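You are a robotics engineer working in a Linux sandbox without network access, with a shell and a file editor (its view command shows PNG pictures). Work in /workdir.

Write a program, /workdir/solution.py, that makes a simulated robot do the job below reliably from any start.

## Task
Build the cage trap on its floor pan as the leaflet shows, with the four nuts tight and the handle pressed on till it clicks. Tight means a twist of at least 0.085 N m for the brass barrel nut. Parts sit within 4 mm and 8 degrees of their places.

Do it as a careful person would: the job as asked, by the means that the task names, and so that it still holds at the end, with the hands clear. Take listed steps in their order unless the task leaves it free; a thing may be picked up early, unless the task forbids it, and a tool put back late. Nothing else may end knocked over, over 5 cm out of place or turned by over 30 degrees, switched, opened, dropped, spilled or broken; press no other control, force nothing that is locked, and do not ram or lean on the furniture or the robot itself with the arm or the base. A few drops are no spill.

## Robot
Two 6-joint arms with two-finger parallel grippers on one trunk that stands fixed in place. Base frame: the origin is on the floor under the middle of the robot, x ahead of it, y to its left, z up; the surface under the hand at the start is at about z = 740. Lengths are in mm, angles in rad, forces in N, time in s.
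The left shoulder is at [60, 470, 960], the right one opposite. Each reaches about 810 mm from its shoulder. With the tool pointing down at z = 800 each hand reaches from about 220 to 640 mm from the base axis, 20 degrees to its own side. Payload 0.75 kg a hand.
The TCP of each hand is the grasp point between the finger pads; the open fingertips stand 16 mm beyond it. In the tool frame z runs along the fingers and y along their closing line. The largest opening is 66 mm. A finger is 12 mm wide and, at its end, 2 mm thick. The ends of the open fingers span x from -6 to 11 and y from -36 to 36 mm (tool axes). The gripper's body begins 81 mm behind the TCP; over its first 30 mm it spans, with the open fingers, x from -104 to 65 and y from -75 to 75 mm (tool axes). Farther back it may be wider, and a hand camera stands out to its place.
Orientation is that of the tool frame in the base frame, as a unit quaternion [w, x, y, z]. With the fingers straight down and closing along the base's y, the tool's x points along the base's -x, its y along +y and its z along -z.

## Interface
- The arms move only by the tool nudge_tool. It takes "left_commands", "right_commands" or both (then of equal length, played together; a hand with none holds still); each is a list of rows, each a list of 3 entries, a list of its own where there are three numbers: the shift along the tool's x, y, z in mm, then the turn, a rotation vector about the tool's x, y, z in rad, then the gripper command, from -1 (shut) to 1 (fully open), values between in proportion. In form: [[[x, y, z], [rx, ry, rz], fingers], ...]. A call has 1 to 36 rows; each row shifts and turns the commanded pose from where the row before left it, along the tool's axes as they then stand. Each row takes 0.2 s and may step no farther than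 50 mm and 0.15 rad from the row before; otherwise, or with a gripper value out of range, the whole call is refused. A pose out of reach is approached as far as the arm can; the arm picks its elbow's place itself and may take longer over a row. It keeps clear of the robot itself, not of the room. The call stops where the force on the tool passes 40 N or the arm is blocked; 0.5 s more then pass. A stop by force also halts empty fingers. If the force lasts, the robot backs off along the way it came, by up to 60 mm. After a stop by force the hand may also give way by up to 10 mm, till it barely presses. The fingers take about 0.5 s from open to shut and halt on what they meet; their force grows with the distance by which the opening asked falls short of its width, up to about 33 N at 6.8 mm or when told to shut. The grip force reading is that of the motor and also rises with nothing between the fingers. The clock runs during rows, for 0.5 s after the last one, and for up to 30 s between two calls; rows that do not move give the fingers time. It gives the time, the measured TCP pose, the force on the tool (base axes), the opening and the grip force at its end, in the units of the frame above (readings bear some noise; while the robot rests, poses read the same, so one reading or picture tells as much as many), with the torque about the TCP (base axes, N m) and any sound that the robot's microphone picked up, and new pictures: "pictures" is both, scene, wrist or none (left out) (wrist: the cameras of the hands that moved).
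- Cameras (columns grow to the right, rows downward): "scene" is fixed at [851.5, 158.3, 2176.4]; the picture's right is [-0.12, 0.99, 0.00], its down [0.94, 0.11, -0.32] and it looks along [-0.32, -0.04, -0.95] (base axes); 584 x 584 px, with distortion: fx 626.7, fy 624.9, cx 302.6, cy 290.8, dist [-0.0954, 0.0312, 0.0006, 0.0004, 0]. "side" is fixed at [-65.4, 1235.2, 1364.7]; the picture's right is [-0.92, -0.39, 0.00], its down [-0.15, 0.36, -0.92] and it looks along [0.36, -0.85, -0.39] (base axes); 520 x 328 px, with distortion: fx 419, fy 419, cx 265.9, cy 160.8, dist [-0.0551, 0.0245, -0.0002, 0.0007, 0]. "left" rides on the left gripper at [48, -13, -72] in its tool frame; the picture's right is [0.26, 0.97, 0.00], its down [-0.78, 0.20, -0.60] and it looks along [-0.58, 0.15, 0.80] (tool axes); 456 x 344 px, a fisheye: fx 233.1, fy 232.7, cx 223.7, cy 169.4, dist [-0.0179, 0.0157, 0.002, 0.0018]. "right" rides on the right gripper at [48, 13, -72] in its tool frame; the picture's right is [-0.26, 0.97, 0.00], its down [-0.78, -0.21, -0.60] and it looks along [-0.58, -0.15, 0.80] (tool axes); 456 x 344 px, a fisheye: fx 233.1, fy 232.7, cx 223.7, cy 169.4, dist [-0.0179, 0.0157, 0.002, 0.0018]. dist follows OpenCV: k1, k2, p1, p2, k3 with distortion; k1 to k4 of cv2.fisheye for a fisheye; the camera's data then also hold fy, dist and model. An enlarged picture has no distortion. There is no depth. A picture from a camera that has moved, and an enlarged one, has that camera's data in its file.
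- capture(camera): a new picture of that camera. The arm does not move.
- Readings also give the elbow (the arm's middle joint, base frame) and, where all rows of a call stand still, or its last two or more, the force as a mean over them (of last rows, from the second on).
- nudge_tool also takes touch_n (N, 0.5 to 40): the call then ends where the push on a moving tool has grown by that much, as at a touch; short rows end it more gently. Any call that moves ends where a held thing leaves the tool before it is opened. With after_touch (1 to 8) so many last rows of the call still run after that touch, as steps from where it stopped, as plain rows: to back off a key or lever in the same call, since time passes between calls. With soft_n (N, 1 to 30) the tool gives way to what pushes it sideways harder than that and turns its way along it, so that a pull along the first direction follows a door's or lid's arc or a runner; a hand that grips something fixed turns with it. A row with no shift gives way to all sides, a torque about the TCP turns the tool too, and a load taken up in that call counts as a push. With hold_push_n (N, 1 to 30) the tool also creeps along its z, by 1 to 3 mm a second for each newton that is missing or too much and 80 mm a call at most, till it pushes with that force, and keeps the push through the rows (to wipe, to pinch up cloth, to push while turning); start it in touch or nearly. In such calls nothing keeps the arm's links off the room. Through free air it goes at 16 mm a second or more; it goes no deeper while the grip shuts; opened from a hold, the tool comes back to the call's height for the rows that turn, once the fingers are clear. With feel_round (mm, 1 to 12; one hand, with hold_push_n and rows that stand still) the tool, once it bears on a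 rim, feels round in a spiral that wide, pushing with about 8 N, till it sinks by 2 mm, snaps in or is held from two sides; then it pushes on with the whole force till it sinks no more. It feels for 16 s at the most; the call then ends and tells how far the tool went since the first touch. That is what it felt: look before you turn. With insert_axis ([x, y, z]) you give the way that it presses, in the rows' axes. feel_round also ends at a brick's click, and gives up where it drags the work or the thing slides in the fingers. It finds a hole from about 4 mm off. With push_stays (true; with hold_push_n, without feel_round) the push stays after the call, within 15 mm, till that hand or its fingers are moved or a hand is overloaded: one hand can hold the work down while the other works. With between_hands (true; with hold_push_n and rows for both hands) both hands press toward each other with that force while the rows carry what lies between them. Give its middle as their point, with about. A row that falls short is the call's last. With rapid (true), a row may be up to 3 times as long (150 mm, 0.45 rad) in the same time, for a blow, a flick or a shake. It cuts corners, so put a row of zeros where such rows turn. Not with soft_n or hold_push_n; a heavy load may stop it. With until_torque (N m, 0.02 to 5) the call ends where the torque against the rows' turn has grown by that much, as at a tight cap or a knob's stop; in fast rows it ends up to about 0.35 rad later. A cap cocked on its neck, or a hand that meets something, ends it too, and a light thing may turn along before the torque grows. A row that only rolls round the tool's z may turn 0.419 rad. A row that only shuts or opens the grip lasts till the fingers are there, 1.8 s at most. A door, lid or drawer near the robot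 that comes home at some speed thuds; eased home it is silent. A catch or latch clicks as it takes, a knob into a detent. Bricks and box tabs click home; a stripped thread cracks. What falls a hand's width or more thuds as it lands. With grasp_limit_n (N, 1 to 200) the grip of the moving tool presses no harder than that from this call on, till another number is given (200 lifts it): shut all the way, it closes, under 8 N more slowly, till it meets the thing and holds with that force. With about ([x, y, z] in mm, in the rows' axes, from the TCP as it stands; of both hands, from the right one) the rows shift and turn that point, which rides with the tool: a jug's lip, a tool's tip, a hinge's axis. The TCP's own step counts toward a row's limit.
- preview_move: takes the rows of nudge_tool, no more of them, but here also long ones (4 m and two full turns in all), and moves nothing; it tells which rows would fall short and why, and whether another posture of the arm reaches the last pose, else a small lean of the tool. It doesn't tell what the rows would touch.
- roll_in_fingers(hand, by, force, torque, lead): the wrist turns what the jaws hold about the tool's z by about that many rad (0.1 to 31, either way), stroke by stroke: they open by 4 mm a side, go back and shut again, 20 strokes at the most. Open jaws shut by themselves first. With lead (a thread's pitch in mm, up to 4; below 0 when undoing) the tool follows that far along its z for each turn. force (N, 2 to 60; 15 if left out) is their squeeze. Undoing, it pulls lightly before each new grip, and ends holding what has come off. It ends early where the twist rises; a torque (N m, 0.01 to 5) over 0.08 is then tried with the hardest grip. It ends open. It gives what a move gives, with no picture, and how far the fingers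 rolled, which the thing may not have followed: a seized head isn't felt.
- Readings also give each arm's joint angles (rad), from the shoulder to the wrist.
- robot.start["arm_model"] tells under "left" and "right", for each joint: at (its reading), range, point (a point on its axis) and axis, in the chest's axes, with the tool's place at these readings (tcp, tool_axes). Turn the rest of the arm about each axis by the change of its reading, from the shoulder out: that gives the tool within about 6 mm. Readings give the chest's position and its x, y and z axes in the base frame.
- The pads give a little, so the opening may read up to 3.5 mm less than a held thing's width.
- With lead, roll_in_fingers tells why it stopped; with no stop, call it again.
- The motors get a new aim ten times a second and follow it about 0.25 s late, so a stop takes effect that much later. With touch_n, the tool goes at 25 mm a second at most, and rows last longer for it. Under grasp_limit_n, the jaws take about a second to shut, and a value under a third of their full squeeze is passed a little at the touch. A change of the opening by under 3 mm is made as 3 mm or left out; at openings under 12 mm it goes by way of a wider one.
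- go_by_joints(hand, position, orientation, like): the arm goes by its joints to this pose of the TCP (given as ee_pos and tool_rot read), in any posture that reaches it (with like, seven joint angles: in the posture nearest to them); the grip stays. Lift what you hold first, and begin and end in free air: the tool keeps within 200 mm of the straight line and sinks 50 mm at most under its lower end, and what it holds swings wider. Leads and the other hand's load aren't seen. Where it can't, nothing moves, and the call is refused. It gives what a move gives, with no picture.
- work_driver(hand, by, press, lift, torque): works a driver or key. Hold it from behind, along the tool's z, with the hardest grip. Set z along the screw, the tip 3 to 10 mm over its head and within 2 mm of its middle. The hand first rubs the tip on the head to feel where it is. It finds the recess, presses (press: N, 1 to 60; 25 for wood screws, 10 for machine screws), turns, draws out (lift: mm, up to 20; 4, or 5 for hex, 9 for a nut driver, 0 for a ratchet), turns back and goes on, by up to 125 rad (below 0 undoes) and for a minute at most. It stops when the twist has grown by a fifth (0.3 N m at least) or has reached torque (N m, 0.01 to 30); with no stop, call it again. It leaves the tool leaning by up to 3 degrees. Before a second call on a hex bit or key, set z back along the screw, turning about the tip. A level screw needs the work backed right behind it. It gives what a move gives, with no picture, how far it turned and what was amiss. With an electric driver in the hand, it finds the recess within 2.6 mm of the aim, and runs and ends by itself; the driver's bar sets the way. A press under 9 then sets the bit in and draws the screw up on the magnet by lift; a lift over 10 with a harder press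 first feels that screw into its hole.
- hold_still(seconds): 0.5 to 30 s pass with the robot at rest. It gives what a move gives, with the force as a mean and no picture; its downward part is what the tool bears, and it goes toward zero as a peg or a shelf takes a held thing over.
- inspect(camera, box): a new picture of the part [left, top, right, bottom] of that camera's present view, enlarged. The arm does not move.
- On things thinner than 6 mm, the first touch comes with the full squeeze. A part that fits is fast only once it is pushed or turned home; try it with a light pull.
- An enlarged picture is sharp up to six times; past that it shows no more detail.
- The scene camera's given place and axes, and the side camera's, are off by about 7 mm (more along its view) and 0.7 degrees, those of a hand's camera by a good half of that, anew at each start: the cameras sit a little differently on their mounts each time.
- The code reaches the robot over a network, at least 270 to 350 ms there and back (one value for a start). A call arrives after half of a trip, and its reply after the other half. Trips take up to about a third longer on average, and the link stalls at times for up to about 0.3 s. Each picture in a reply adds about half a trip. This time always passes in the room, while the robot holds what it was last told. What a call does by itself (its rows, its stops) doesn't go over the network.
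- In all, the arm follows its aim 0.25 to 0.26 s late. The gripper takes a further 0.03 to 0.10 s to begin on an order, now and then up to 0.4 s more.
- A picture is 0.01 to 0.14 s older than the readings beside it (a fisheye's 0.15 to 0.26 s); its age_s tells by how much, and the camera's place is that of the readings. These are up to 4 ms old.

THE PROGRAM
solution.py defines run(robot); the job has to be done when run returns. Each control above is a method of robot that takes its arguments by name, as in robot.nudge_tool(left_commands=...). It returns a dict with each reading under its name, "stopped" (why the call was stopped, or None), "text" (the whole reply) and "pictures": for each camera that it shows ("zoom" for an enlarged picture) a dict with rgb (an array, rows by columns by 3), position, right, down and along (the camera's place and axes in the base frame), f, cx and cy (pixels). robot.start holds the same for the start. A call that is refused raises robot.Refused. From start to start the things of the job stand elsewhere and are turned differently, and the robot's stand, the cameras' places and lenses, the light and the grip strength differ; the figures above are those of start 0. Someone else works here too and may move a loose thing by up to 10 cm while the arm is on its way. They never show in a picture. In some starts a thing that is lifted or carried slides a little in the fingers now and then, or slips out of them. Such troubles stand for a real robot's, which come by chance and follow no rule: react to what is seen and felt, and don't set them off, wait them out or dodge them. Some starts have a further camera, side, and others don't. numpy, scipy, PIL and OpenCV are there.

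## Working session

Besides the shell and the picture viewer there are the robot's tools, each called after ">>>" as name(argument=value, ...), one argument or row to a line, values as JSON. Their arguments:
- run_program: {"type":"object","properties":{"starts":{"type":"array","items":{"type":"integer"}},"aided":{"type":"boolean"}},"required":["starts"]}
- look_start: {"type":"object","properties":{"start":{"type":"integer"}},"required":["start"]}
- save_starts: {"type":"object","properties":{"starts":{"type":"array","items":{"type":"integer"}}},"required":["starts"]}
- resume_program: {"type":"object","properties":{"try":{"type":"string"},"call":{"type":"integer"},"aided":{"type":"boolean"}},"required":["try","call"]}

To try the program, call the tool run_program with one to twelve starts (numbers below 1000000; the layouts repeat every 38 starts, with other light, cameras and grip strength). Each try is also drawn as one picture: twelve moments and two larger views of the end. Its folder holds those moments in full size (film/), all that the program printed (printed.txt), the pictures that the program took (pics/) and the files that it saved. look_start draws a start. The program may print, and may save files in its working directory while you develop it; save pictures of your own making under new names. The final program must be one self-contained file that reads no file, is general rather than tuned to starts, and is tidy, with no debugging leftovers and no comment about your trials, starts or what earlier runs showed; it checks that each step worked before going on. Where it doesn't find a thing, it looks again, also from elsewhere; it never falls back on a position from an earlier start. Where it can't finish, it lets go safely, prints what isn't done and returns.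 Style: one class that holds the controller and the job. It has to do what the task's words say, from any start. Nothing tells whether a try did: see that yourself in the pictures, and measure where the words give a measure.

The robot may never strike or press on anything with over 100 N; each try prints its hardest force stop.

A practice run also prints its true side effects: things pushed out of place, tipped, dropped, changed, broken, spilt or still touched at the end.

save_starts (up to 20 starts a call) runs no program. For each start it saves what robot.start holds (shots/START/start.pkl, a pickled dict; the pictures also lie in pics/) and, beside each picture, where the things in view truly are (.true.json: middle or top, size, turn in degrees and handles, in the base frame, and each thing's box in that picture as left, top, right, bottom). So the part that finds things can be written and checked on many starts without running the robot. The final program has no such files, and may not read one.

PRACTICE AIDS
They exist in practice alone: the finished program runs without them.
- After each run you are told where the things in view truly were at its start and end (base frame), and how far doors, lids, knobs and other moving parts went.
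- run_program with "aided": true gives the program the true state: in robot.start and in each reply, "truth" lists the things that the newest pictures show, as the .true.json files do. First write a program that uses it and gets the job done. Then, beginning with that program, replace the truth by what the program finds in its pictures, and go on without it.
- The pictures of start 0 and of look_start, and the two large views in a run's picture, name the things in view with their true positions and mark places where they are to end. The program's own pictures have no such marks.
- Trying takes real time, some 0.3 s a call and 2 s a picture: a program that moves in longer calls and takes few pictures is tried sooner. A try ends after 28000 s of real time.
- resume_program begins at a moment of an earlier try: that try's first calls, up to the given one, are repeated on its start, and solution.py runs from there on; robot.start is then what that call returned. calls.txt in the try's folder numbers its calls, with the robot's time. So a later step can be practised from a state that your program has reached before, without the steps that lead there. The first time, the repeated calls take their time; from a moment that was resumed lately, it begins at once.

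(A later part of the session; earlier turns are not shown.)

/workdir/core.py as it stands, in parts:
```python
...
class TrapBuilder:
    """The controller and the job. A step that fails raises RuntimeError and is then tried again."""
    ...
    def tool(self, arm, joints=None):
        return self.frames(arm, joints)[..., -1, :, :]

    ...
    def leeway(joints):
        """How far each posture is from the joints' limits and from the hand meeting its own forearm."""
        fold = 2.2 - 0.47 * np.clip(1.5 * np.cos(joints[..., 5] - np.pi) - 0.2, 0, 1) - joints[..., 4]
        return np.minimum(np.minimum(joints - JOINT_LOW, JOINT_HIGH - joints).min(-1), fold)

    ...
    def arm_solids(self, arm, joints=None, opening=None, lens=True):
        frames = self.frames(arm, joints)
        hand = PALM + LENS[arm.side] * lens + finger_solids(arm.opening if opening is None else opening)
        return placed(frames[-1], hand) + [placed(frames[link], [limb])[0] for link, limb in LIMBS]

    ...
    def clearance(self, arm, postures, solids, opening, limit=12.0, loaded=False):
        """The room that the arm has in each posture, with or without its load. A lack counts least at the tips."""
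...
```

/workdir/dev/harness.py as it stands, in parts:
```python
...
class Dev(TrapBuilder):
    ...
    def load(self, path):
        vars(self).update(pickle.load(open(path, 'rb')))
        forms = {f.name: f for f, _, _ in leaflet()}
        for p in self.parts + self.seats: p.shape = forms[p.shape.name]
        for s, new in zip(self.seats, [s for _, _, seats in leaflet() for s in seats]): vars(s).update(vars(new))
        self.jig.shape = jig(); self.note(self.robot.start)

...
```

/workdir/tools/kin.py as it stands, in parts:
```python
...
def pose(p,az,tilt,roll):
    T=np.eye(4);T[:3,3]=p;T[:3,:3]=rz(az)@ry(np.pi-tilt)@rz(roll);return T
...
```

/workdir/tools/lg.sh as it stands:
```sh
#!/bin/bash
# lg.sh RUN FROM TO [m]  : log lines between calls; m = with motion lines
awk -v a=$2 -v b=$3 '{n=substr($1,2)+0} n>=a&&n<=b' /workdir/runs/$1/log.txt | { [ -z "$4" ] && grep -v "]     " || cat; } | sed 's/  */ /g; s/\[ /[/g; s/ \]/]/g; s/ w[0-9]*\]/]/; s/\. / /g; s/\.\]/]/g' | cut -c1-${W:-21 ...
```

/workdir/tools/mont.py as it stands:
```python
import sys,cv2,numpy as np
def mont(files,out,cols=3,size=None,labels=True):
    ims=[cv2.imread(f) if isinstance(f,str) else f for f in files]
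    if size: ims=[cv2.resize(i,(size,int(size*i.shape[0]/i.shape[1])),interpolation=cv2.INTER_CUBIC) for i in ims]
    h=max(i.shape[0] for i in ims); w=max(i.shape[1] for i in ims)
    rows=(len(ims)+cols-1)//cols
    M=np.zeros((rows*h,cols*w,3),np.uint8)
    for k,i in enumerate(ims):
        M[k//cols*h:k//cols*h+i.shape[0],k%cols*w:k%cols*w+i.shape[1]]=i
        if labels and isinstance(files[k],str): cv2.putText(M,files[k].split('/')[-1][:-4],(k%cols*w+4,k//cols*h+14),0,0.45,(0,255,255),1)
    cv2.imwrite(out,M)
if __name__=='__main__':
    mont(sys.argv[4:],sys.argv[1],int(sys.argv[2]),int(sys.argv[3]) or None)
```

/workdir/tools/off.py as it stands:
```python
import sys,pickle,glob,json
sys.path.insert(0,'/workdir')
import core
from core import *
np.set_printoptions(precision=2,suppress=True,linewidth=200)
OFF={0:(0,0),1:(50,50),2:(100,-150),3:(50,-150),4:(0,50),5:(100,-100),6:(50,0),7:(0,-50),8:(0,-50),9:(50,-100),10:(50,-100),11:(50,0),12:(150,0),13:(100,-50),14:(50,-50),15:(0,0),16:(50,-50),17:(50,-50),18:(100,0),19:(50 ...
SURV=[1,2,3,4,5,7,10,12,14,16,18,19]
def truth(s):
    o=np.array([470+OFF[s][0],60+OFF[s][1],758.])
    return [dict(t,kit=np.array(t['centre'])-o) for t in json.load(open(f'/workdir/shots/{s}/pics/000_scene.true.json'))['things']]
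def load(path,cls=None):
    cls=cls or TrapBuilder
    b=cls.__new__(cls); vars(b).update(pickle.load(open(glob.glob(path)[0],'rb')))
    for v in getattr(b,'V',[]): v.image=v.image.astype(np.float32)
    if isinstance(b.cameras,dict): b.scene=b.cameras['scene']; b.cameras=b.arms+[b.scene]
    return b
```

View /workdir/v/a.png

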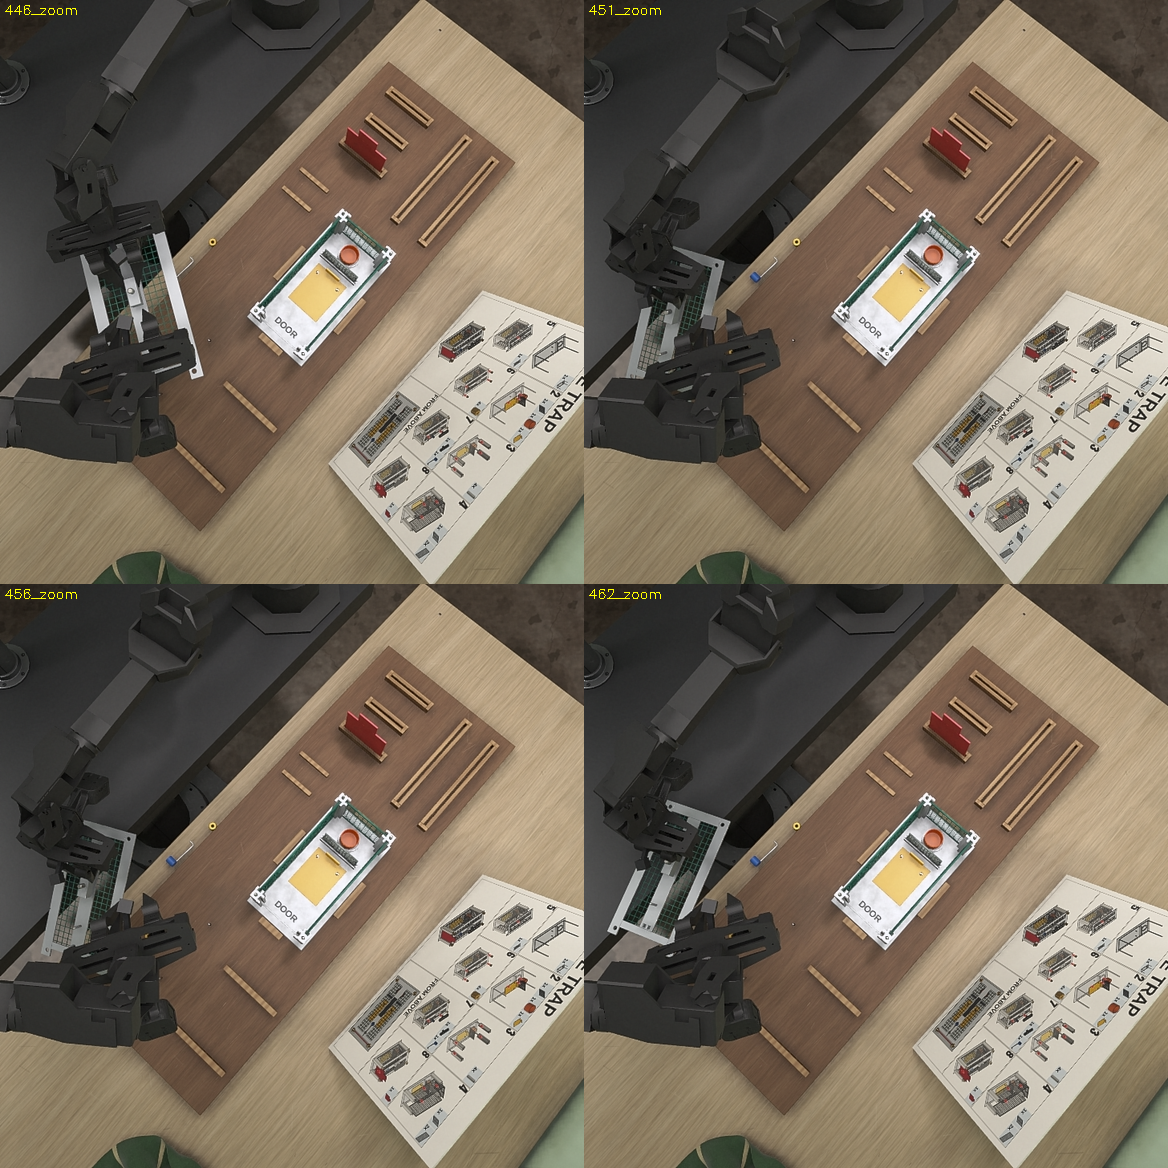

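```bash
cd /workdir; cat > /tmp/a.py <<'E'
import sys; sys.path.insert(0,'/workdir/tools')
from emu import *
def stream(f):
    h=open(f,'rb')
    while 1:
        try: yield pickle.load(h)
        except Exception: break
M=[m for m in stream('runs/027_start4/mov.pkl') if 386<m['n']<416]
for m in M: print(m['n'],m['arm'],m['q0'],'->',m['q'],'leeway %.2f %.2f'%(TrapBuilder.leeway(m['q0']),TrapBuilder.leeway(m['q'])))
m=[m for m in M if m['n']==414][0]; print(m['postures'][:20:2])
b=load(sorted(glob.glob('runs/027_start4/state/*panel.pkl'))[-1])
l,r=b.arms; r.joints=[m for m in M if m['n']==396][0]['q']; r.opening=30; l.joints=m['q0']
print('zero',l.zero,'clear',b.clearance(l,l.joints,b.arm_solids(r),16,50))
# all postures visited w/o trouble: pitch vs roll
import collections
mx=collections.defaultdict(float)
for f in glob.glob('runs/02[3-7]_start*/mov.pkl'):
    for m in stream(f):
        for q in m['postures']:
            k=(m['arm'][0],round(q[5]/.4)); mx[k]=max(mx[k],q[4])
for a in 'lr': print(a,[(round(k[1]*.4,1),round(float(v),2)) for k,v in sorted(mx.items()) if k[0]==a])
E
OMP_NUM_THREADS=1 python3 /tmp/a.py
```

```text
387 right [0.34 0.72 1.52 0.84 0.83 1.29] -> [0.72 0.35 1.4  0.6  1.59 1.17] leeway 0.49 0.54
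388 left [-0.54  0.52  1.31  0.01  1.33 -0.56] -> [-1.41  0.47  1.06  0.53  1.2   2.17] leeway 0.69 0.66
391 left [-1.41  0.47  1.06  0.53  1.2   2.17] -> [-1.39  0.52  1.07  0.53  1.16  2.16] leeway 0.66 0.67
392 left [-1.39  0.52  1.07  0.53  1.16  2.16] -> [-1.37  0.56  1.05  0.53  1.13  2.17] leeway 0.67 0.65
393 left [-1.37  0.56  1.05  0.53  1.13  2.17] -> [-1.37  0.56  1.05  0.53  1.12  2.17] leeway 0.65 0.65
396 right [0.72 0.34 1.39 0.6  1.59 1.17] -> [0.66 0.37 1.22 0.6  1.75 1.2 ] leeway 0.54 0.38
414 left [-1.47  1.    0.61  0.24  1.4   2.85] -> [-0.65  0.4   1.17 -0.53  1.21 -2.15] leeway 0.13 0.70
415 right [0.66 0.37 1.21 0.6  1.75 1.21] -> [0.68 0.43 1.15 0.81 1.04 1.94] leeway 0.38 0.75
[[-1.48  0.98  0.6   0.24  1.43  2.84]
 [-1.53  0.92  0.54  0.23  1.53  2.83]
 [-1.57  0.86  0.49  0.22  1.62  2.77]
 [-1.54  0.85  0.49  0.16  1.62  2.49]
 [-1.5   0.83  0.49  0.11  1.63  2.21]
 [-1.46  0.81  0.48  0.06  1.63  1.93]
 [-1.43  0.8   0.48  0.01  1.64  1.65]
 [-1.39  0.78  0.48 -0.04  1.64  1.36]
 [-1.35  0.76  0.48 -0.09  1.65  1.08]
 [-1.31  0.75  0.48 -0.15  1.65  0.79]]
zero [-0.    0.    0.   -0.02 -0.02  0.01] clear [50.]
l [(-2.8, 1.73), (-2.4, 1.77), (-2.0, 1.84), (-1.6, 1.89), (-1.2, 2.01), (-0.8, 1.83), (-0.4, 2.13), (0.0, 2.08), (0.4, 2.01), (0.8, 1.9), (1.2, 1.93), (1.6, 1.95), (2.0, 1.91), (2.4, 1.73), (2.8, 1.63)]
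r [(-2.8, 1.66), (-2.4, 1.73), (-2.0, 1.71), (-1.6, 1.94), (-1.2, 1.95), (-0.8, 1.98), (-0.4, 2.09), (0.0, 2.05), (0.4, 2.13), (0.8, 2.02), (1.2, 1.9), (1.6, 1.83), (2.0, 1.68), (2.4, 1.74), (2.8, 1.67), (3.2, 0.61)]
```

```bash
cd /workdir; sed -n '413,425p' runs/027_start4/replies.txt | cut -c1-250; ls runs/027_start4/dbg | grep "^04[12]"; cat >> /tmp/a.py <<'E'
for m in stream('runs/027_start4/mov.pkl'):
    if 413<m['n']<426: print(m['n'],m['arm'],m['q0'],'c0',m['c0'],'->',m['q'],'c',m['c'])
print('tool at 3rd stop',b.tool(l)[:3,3],'stand top',[(s.pose[:3,3]+s.half).round() for s in b.scenery[:1]])
E
OMP_NUM_THREADS=1 python3 /tmp/a.py | tail -5; python3 tools/mont.py v/a.png 1 0 runs/027_start4/dbg/0420_*observe.jpg
```

```text
413 nudge_tool t=738.7 left joints allow a turn about the tool's z of: [4.712, -1.222] | stops so far: 3, the hardest at 40 N
414 nudge_tool t=743.8 left joints allow a turn about the tool's z of: [5.061, -0.873] | stops so far: 3, the hardest at 40 N
415 nudge_tool t=746.7 right joints allow a turn about the tool's z of: [1.047, -4.887] | stops so far: 3, the hardest at 40 N
416 inspect t=746.7 1.39 times; it has an f, cx and cy of its own
417 inspect t=746.7 1.11 times; it has an f, cx and cy of its own
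418 inspect t=746.7 1.39 times; it has an f, cx and cy of its own
419 inspect t=746.7 1.11 times; it has an f, cx and cy of its own
420 inspect t=746.7 3.34 times; it has an f, cx and cy of its own
421 go_by_joints t=753.2 stops so far: 3, the hardest at 40 N
422 go_by_joints t=754.2 stops so far: 3, the hardest at 40 N
423 inspect t=754.2 1.35 times; it has an f, cx and cy of its own
424 nudge_tool t=757.3 left joints allow a turn about the tool's z of: [4.712, -1.396] | stops so far: 3, the hardest at 40 N
425 nudge_tool t=762.3 right joints allow a turn about the tool's z of: [2.269, -3.665] | stops so far: 3, the hardest at 40 N
0420_067_observe.jpg
0420_068_gauge.jpg
0427_069_gauge.jpg
414 left [-1.47  1.    0.61  0.24  1.4   2.85] c0 [-1.47  0.98  0.6   0.24  1.4   2.85] -> [-0.65  0.4   1.17 -0.53  1.21 -2.15] c [-0.65  0.36  1.15 -0.53  1.21 -2.15]
415 right [0.66 0.37 1.21 0.6  1.75 1.21] c0 [0.66 0.35 1.2  0.61 1.75 1.21] -> [0.68 0.43 1.15 0.81 1.04 1.94] c [0.67 0.43 1.15 0.81 1.03 1.94]
424 left [-0.54  0.4   1.18 -0.5   1.2  -2.23] c0 [-0.55  0.38  1.16 -0.51  1.2  -2.21] -> [-0.46  0.46  1.55 -0.74  0.96 -1.64] c [-0.45  0.46  1.55 -0.74  0.97 -1.64]
425 right [0.69 0.44 1.15 0.81 1.04 1.94] c0 [0.68 0.42 1.14 0.81 1.03 1.94] -> [ 1.41  0.88  0.96 -1.26  1.2   0.67] c [ 1.41  0.88  0.96 -1.26  1.2   0.66]
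tool at 3rd stop [-303.48 -243.38  106.24] stand top [array([-289.,  494.,   67.])]
```

View /workdir/v/a.png

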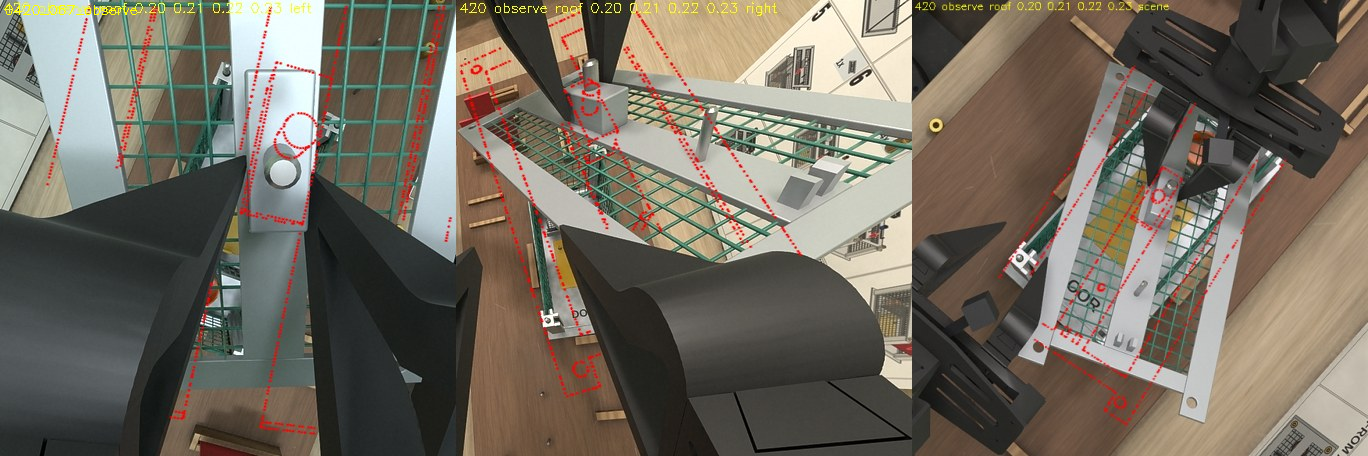

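```bash
cd /workdir; W=170 tools/lg.sh 027_start4 426 440 | grep -v PLAN; echo; W=190 tools/lg.sh 027_start2 826 850 m | grep -v "RECOVER"; W=190 tools/lg.sh 027_start2 850 912 | grep -v "RECOVER"; W=190 tools/lg.sh 027_start2 900 910 m
```

```text
[427 t762] observe gauge roof True match 0.75 0.75 0.75 0.75 1010 step [-0.1 5.4 11.4 -348.6 4.5 -1.4] at [-2.6 0.6 164.7] true [-2 1 165]
[431 t768] observe gauge roof True match 0.74 0.73 0.73 0.73 1306 step [0.1 -0 -0.1 3.6 -2 2.1] at [-2.1 2.8 146.5] true [-1 3 146]
[440 t778] observe gauge roof True match 0.69 0.67 0.68 0.69 1314 step [0.1 -0 0.2 2.9 -2.6 2.6] at [-0.4 -0.7 137.8] true [0 -1 138]

[826 t1897] l settle<offer<put 1 at [-0.4 49.1 163.9] miss [-0.7 0.5 -1.2 4.3 8.1 2.4] F [-5.3 2.8 0.9] [-0.06 -0.04 0.1] o 17.0 part [-0.7 20.6 141.7]
[827 t1898] l settle<offer<put 1 at [-0.4 48.6 163.9] miss [-0.6 0 -1.2 1.3 -1.9 -5] F [-6.2 2.6 0.8] [0.02 -0.04 0.07] o 17.0 part [-0.7 20 141.8]
[828 t1899] l glide<lower<put 2 at [-0.7 47.5 160.3] miss [-0.9 -1.1 2.4 -1.4 -5.4 -3.6] F [7.6 -4.4 -2] [0.07 0.01 -0.1] o 16.6 part [-0.6 18.9 138.3]
[829 t1900] l glide<lower<put 2 at [-1.2 47.3 155.6] miss [-1.5 -1.3 1.3 -4.2 0.3 -2.3] F [10.5 -6.8 -4.1] [-0.02 0 0.05] o 16.6 part [-1.2 18.6 133.8]
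[830 t1902] l glide<lower<put 2 at [-0.7 47.2 158.9] miss [-0.9 -1.3 5.9 -1.6 1.8 -3.7] F [-2.4 0 -1.5] [-0.01 0.02 -0.07] o 16.6 part [-0.6 18.6 137]
[832 t1902] observe gauge handle True match 0.63 0.63 0.63 0.63 297 step [-0 0.4 0.1 -4.6 0.3 -1.6] at [-0.7 19.1 152] true None
[833 t1907] l feel_round<lower<put 13 at [-1.5 47.7 159.7] miss [-1.8 -0.4 3.6 -7.7 -7.5 -1.1] F [4 -4.5 0.6] [-0.11 -0.03 -0.03] o 16.6 part [-1.3 19.4 137.9]
[834 t1908] l glide<lower<put 2 at [-1.5 47.5 160.1] miss [-1.7 -0.6 6.1 -3.6 -0.9 -1.3] F [-1 0.3 -0.4] [0.02 -0.07 0.09] o 16.6 part [-1.3 19.3 138.2]
[836 t1908] observe gauge handle True match 0.62 0.62 0.62 0.62 302 step [0.1 -0.1 0.1 -4.1 2.2 1.2] at [-1.2 19.2 153.3] true None
[837 t1913] l feel_round<lower<put 13 at [-1 47.3 156.5] miss [-1.1 -0.9 -0.9 1.2 -1 -2.3] F [-5.7 2.5 1.4] [-0.1 -0.09 0.1] o 16.6 part [-0.9 19.1 134.4]
[838 t1915] l glide<lower<put 2 at [-0.5 47.3 156.4] miss [-0.7 -0.9 3.3 -4.5 -5 -6.6] F [5.9 -3.3 -2] [0.04 -0.04 -0.05] o 16.6 part [-0.3 18.9 134.5]
[840 t1915] observe gauge handle True match 0.65 0.65 0.65 0.64 302 step [-0.1 0 -0 0.4 -1.8 -1.9] at [-0.5 19 149.4] true None
[841 t1920] l feel_round<lower<put 13 at [-0.7 47.4 151.6] miss [-0.8 -0.8 -2 0.1 8.3 0.5] F [-5.4 3.2 1.3] [-0.01 0.02 -0.01] o 16.6 part [-0.7 19.1 129.5]
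[847 t1928] l put 1 at [0.1 48.6 150.6] miss [0.4 -0.4 4.9 1.3 1.4 -3.8] F [-10.3 8.9 0.1] [0.12 0.07 -0.07] o 16.6 part [0.6 20.5 128.4]
[848 t1930] l glide<put 3 at [0.6 47.8 176.7] miss [0.5 -0.8 -0.5 -1.5 0.3 -0.4] F [0.1 -0.7 -1.7] [-0.02 -0.03 0.1] o 16.6 part [1.1 19.6 154.6]
[851 t1932] PLAN handle left pinch [0.15 28.18 22.09] z [0.02 -0.96 -0.27] -> [0 20 131] [-0 -0.96 -0.27] q [-0.56 1.17 0.57 -1.33 0.99 1.57] drop 3.0 cost 4.27 room -1 cpu 0.01
[854 t1934] observe gauge handle True match 0.67 0.66 0.68 0.67 289 step [-0.7 -0.2 4.6 -127.8 -5.8 -19.5] at [-1.7 19.7 173.8] true None
[855 t1934] PLAN handle left pinch [0.38 27.87 21.07] z [-0 -0.96 -0.27] -> [0 20 131] [0.02 -0.92 -0.39] q [-0.57 1.17 0.49 -1.13 0.99 1.38] drop 3.0 cost 3.82 room -1 cpu 0.01
[858 t1938] observe gauge handle True match 0.67 0.67 0.66 0.68 288 step [-0 -0.1 0.1 -4.7 -1.7 -7.3] at [0.3 19.6 174.6] true None
[862 t1943] observe gauge handle True match 0.67 0.68 0.67 0.68 272 step [-0 -0.1 -0.8 14.4 -4.1 8.8] at [-0.2 19.5 154.9] true None
[866 t1949] observe gauge handle True match 0.68 0.67 0.67 0.66 282 step [0.1 -0.4 0.6 -12.6 0.9 -3.9] at [1.1 19.8 154.7] true None
[870 t1956] observe gauge handle True match 0.67 0.67 0.67 0.68 281 step [0 -0 0 -0.8 -0.3 -0.6] at [0.8 20 154.8] true None
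[882 t1974] PLAN handle left pinch [0.29 28.48 21.15] z [0.03 -0.92 -0.39] -> [0 20 131] [0.02 -0.92 -0.39] q [-0.57 1.17 0.48 -1.12 1 1.37] drop 3.0 cost 3.74 room -1 cpu 0.01
[885 t1977] observe gauge handle True match 0.70 0.70 0.70 0.71 246 step [0.2 -0.8 6.1 -129.4 -9.2 7] at [0.1 18.6 175.7] true None
[886 t1977] PLAN handle left pinch [0.34 29.08 18.86] z [0.03 -0.92 -0.39] -> air [-157.7 170.44 230.53] [0 -0.84 -0.54] q [-0.5 0.21 1.75 -1.1 0.96 1.88] drop 0 cost 10.6 room -1 cpu 0.36
[890 t1985] observe gauge handle True match 0.58 0.58 0.58 0.59 209 step [0.5 0.9 0.3 -2.8 2.7 6.4] at [-160.4 171.7 245.8] true None
[893 t1991] shut right (18, 200) 17.0 33.2 F [-0.6 -1.1 0.2] [-0.13 0.13 0.12]
[896 t1995] PLAN handle right pinch [0 1.1 22.7] z [0.25 0.72 -0.65] -> [0 20 131] [0 0.71 -0.71] q [0.43 0.92 0.76 0.85 1.2 -1.37] drop 3.0 cost 1.73 room -1 cpu 0.01
[900 t2002] observe gauge handle True match 0.76 0.76 0.76 0.77 208 step [-0.1 1.1 1.2 11.2 -3.1 5.8] at [0.2 18.6 170.7] true None
[909 t2016] SOUND None snap
[900 t2002] observe gauge handle True match 0.76 0.76 0.76 0.77 208 step [-0.1 1.1 1.2 11.2 -3.1 5.8] at [0.2 18.6 170.7] true None
[901 t2005] r glide<offer<put 3 at [1.1 19.9 165] miss [1 -0.2 0.5 -1.1 -1.1 -1.6] F [1.1 -0.2 1.2] [-0.01 0.07 0.11] o 17.0 part [1 19.8 143.5]
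[902 t2006] r settle<offer<put 1 at [-0.5 19.7 163.5] miss [-0.7 -0.4 -1.1 -1.6 2.5 -2.3] F [7.4 3.7 0.3] [-0.07 0.04 0.06] o 17.0 part [-0.7 19.6 141.9]
[903 t2007] r settle<offer<put 1 at [0.2 20.8 164] miss [0 0.7 -0.5 1.9 -2.8 6] F [-5.5 -2 0.5] [0.04 -0.06 -0.07] o 17.0 part [0.1 20.7 142.5]
[904 t2008] r glide<lower<put 2 at [-0.3 19.7 160.7] miss [-0.5 -0.4 2.7 1.7 1.1 0.3] F [4.5 0.7 0.2] [-0.02 0.02 0.07] o 17.0 part [-0.5 19.7 139.2]
[905 t2010] r glide<lower<put 2 at [-0.7 19.5 155.9] miss [-0.9 -0.5 1.1 3.1 -3.6 -1.2] F [1 -0.8 0.7] [-0.02 0.08 0.07] o 17.0 part [-0.8 19.5 134.3]
[906 t2011] r glide<lower<put 2 at [-0.2 19.8 152] miss [-0.3 -0.3 -0.5 -0.4 0.1 -0.8] F [-5.9 -3.5 -0.7] [0.05 -0.05 -0.06] o 17.0 part [-0.3 19.7 130.5]
[909 t2016] SOUND None snap
```

```bash
cd /workdir; W=190 tools/lg.sh 027_start20 795 851 | grep "PLAN\|gauge"; echo; W=170 tools/lg.sh 027_start4 815 866 | grep -v "<gen"; echo; W=170 tools/lg.sh 027_start10 845 880 | grep -v "<gen"; echo;  W=190 tools/lg.sh 027_start10 208 212 m;  W=190 tools/lg.sh 027_start20 581 584 m
```

```text
[800 t1624] PLAN handle right pinch [0 0 22] z [-0.69 -0.13 -0.71] -> [0 20 131] [-0 0.71 -0.71] q [0.65 1.05 0.53 0.64 1.19 2.1] drop 3.0 cost 2.52 room 0 cpu 0.02
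[812 t1651] observe gauge handle True match 0.70 0.70 0.70 0.70 245 step [-0.2 -3 -3.2 -13.9 6.2 0.8] at [0.1 17.7 169.5] true None
[813 t1651] PLAN handle right pinch [0.19 2.34 25.76] z [0.01 0.71 -0.7] -> [0 20 131] [0 0.71 -0.7] q [0.65 1.04 0.53 0.65 1.18 2.1] drop 3.0 cost 1.96 room -1 cpu 0.01
[816 t1655] observe gauge handle True match 0.68 0.68 0.68 0.67 254 step [-0.1 -0.8 -0.6 -3.5 -0.6 -2] at [0.5 19.1 167.5] true None
[821 t1661] observe gauge handle True match 0.55 0.59 0.44 0.54 228 step [-0 -3.4 -7 -25 20.5 -7.3] at [2.5 17.9 149.5] true None
[833 t1679] PLAN handle right pinch [-0.11 6.12 33.47] z [0.02 0.73 -0.69] -> [0 20 131] [0.01 0.73 -0.68] q [0.65 1.03 0.55 0.67 1.16 2.07] drop 3.0 cost 2.24 room -1 cpu 0.01
[837 t1685] observe gauge handle True match 0.69 0.68 0.67 0.69 302 step [0.1 4.9 9 29.4 -15.6 6.4] at [0.5 25.2 179.2] true None
[838 t1685] PLAN handle right pinch [-0.06 1.48 24.5] z [0.02 0.74 -0.67] -> [0 20 131] [0.01 0.71 -0.7] q [0.65 1.04 0.55 0.65 1.17 2.09] drop 3.0 cost 1.74 room -1 cpu 0.01
[841 t1689] observe gauge handle True match 0.68 0.69 0.69 0.69 301 step [0 0.5 -1.1 -2.8 -11.9 1.4] at [-0.8 19.9 166.2] true None

[819 t1745] observe observe lever True match 0.25 0.26 0.30 0.44 430 step [0.5 0 0.5 -58.2 -94.5 23.6] at [-135 -189.1 4] true [-136 -188 5]
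[822 t1754] shut left (14, 200) 12.9 33.0 F [-2.4 4 1.3] [0.07 0.04 0.03]
[827 t1766] observe gauge lever True match 0.47 0.43 0.45 0.55 303 step [-1.3 -0.1 -0.1 1.8 -42 -16.6] at [-2 -76.3 149.3] true [-3 -75 149]
[832 t1772] observe gauge lever True match 0.44 0.38 0.40 0.55 303 step [3.2 0.1 0.2 -4.1 -2 125.4] at [2.6 -75.7 138] true [-2 -75 138]
[834 t1777] RECOVER RuntimeError: the lever has missed its way in
[837 t1779] PLAN lever left pinch [-1.57 0.33 12.32] z [0.95 0.01 -0.3] -> [0 -52 111] [0.95 -0.1 -0.3] q [-1.08 0.67 1.68 1.8 0.94 -2.34] drop 0 cost 1.32 room -1 cpu 0.
[840 t1781] observe gauge lever True match 0.49 0.42 0.38 0.44 324 step [-0.4 0.1 -0 3.3 0.2 -15.6] at [0.7 -74 152.2] true [-3 -73 152]
[845 t1788] observe gauge lever True match 0.44 0.38 0.36 0.50 324 step [-2.3 -0 -0.4 10.5 9.3 -107.2] at [-1.7 -75.1 137.9] true [-3 -74 138]
[847 t1792] RECOVER RuntimeError: the lever has missed its way in
[850 t1795] PLAN lever left pinch [-1.76 0.22 12.4] z [0.95 -0.09 -0.3] -> [0 -52 111] [0.96 0.01 -0.29] q [-1.11 0.72 1.58 1.66 1.05 -2.28] drop 0 cost 1.68 room -1 cpu 
[853 t1797] observe gauge lever True match 0.45 0.46 0.35 0.34 356 step [0.4 0 0.1 3.9 -7.6 -4.1] at [-0.4 -75.6 152.3] true [-2 -75 153]
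[859 t1804] observe gauge lever True match 0.56 0.49 0.47 0.40 334 step [-0.5 0 -0.1 9.6 -14.3 -3.2] at [-1 -75.3 126.2] true [-2 -75 126]
[862 t1807] observe gauge lever True match 0.60 0.59 0.43 0.38 327 step [-0.8 0.3 -0 0.7 -10.9 -19.2] at [-1.1 -75.6 124.4] true [-2 -75 125]

[847 t1749] shut right (3, 200) 1.5 31.2 F [-0.9 -1.9 0.3] [-0.1 0.05 0.06]
[850 t1753] PLAN lever right pinch [0.29 -51.75 9.27] z [0.3 0.8 -0.53] -> [0 -52 111] [0.3 0.25 -0.92] q [0.58 0.57 1.36 0.1 0.86 -0.11] drop 0 cost 0.61 room -1 cpu 0.0
[854 t1760] observe gauge lever True match 0.41 0.40 0.39 0.43 320 step [-0.2 -0.1 0.2 19.8 -14 -6.1] at [0.4 -74.8 153.9] true [1 -74 154]
[859 t1766] observe gauge lever True match 0.45 0.46 0.47 0.41 318 step [4.9 45.6 -1.5 65.1 97.3 2931.1] at [5 -29 127] true [1 -74 129]
[861 t1771] RECOVER RuntimeError: the lever has missed its way in
[864 t1773] PLAN lever right pinch [-10.99 50.27 6.32] z [0.28 0.23 -0.93] -> [-155.73 -393.66 0] [-0.19 0.39 -0.9] q [-0.16 0.56 1.87 0.48 1.06 -2.41] drop 0 cost 5.65 r
[868 t1785] observe gauge lever True match 0.64 0.43 0.49 0.44 217 step [41.8 -12.9 -1.3 -21.5 82.6 -2868] at [-135.7 -396 20.3] true [-136 -398 21]
[869 t1785] PLAN lever right pinch [-5.15 -53.24 8.81] z [-0.19 0.4 -0.9] -> [0 -52 111] [0.3 0.24 -0.92] q [0.59 0.55 1.39 0.08 0.84 -0.03] drop 0 cost 0.82 room -1 cpu 
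[874 t1800] observe gauge lever True match 0.48 0.41 0.36 0.39 309 step [-3.8 -1.4 -0.5 -6.6 25.8 -124.6] at [-5.6 -76.4 151.2] true [-4 -76 152]
[875 t1800] PLAN lever right pinch [2.22 -51.83 9.12] z [0.3 0.24 -0.92] -> [0 -52 111] [0.3 0.28 -0.91] q [0.56 0.56 1.38 0.15 0.83 -0.22] drop 0 cost 1.01 room -1 cpu 0
[878 t1804] observe gauge lever True match 0.48 0.45 0.51 0.41 305 step [-0.2 0.3 0.3 -5.1 -5.9 11.2] at [1.2 -75.3 151.1] true [3 -75 152]

[208 t414] l glide<offer<put 3 at [52.2 107.8 210.9] miss [-0.5 0.8 -6.2 4 2.4 1.7] F [-1.7 2.3 -1.9] [-0.06 -0.03 0] o 19.5 part [51.3 111.2 118.9]
[209 t415] l settle<offer<put 1 at [52.4 107.9 212.1] miss [-0.2 0.9 -5 4.3 2 2.1] F [-3.3 4.1 -2.4] [-0.05 -0.03 -0.01] o 19.5 part [51.6 111.3 120.1]
[210 t416] l settle<offer<put 1 at [52.7 105.3 229.6] miss [0 -1.6 12.5 -13.1 -3.9 -1.2] F [-3.1 3.9 -2.7] [-0.02 -0.04 -0.04] o 19.5 part [52.4 107.2 137.5]
[211 t417] l put 1 at [52.9 105.4 230.1] miss [0.2 0.1 0.5 0.6 -0.8 0.3] F [0.1 -0.9 -1.6] [-0.02 -0.07 0.01] o 19.5 part [52.7 107.3 138]
[212 t418] l glide<put 1 at [52.8 105.8 228.8] miss [-0.1 0.4 -0.3 -2 -4.1 -0.7] F [5.8 -6.8 0] [0.02 0.06 0.01] o 19.5 part [52.9 107.5 136.7]
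[212 t418] RECOVER RuntimeError: the left hand is held up
[581 t1083] r glide<take 4 at [-172.9 -271.9 9.5] miss [-0.8 0.1 -0.1 1.7 1.2 -0.4] F [0.6 0.2 1.1] [-0.08 0.07 -0.07] o 33.9
[582 t1084] shut right (14, 200) 12.9 28.0 F [0.1 1.1 1.2] [0.03 0.01 0]
[583 t1086] r glide 3 at [-171.6 -271.5 24.9] miss [1 1.1 1.4 -0.7 -3.5 5.6] F [0 0.2 -1.9] [0.09 -0.04 0.05] o 12.9 part [-171.7 -271.3 16]
[584 t1090] RECOVER RuntimeError: the right hand is held up
```

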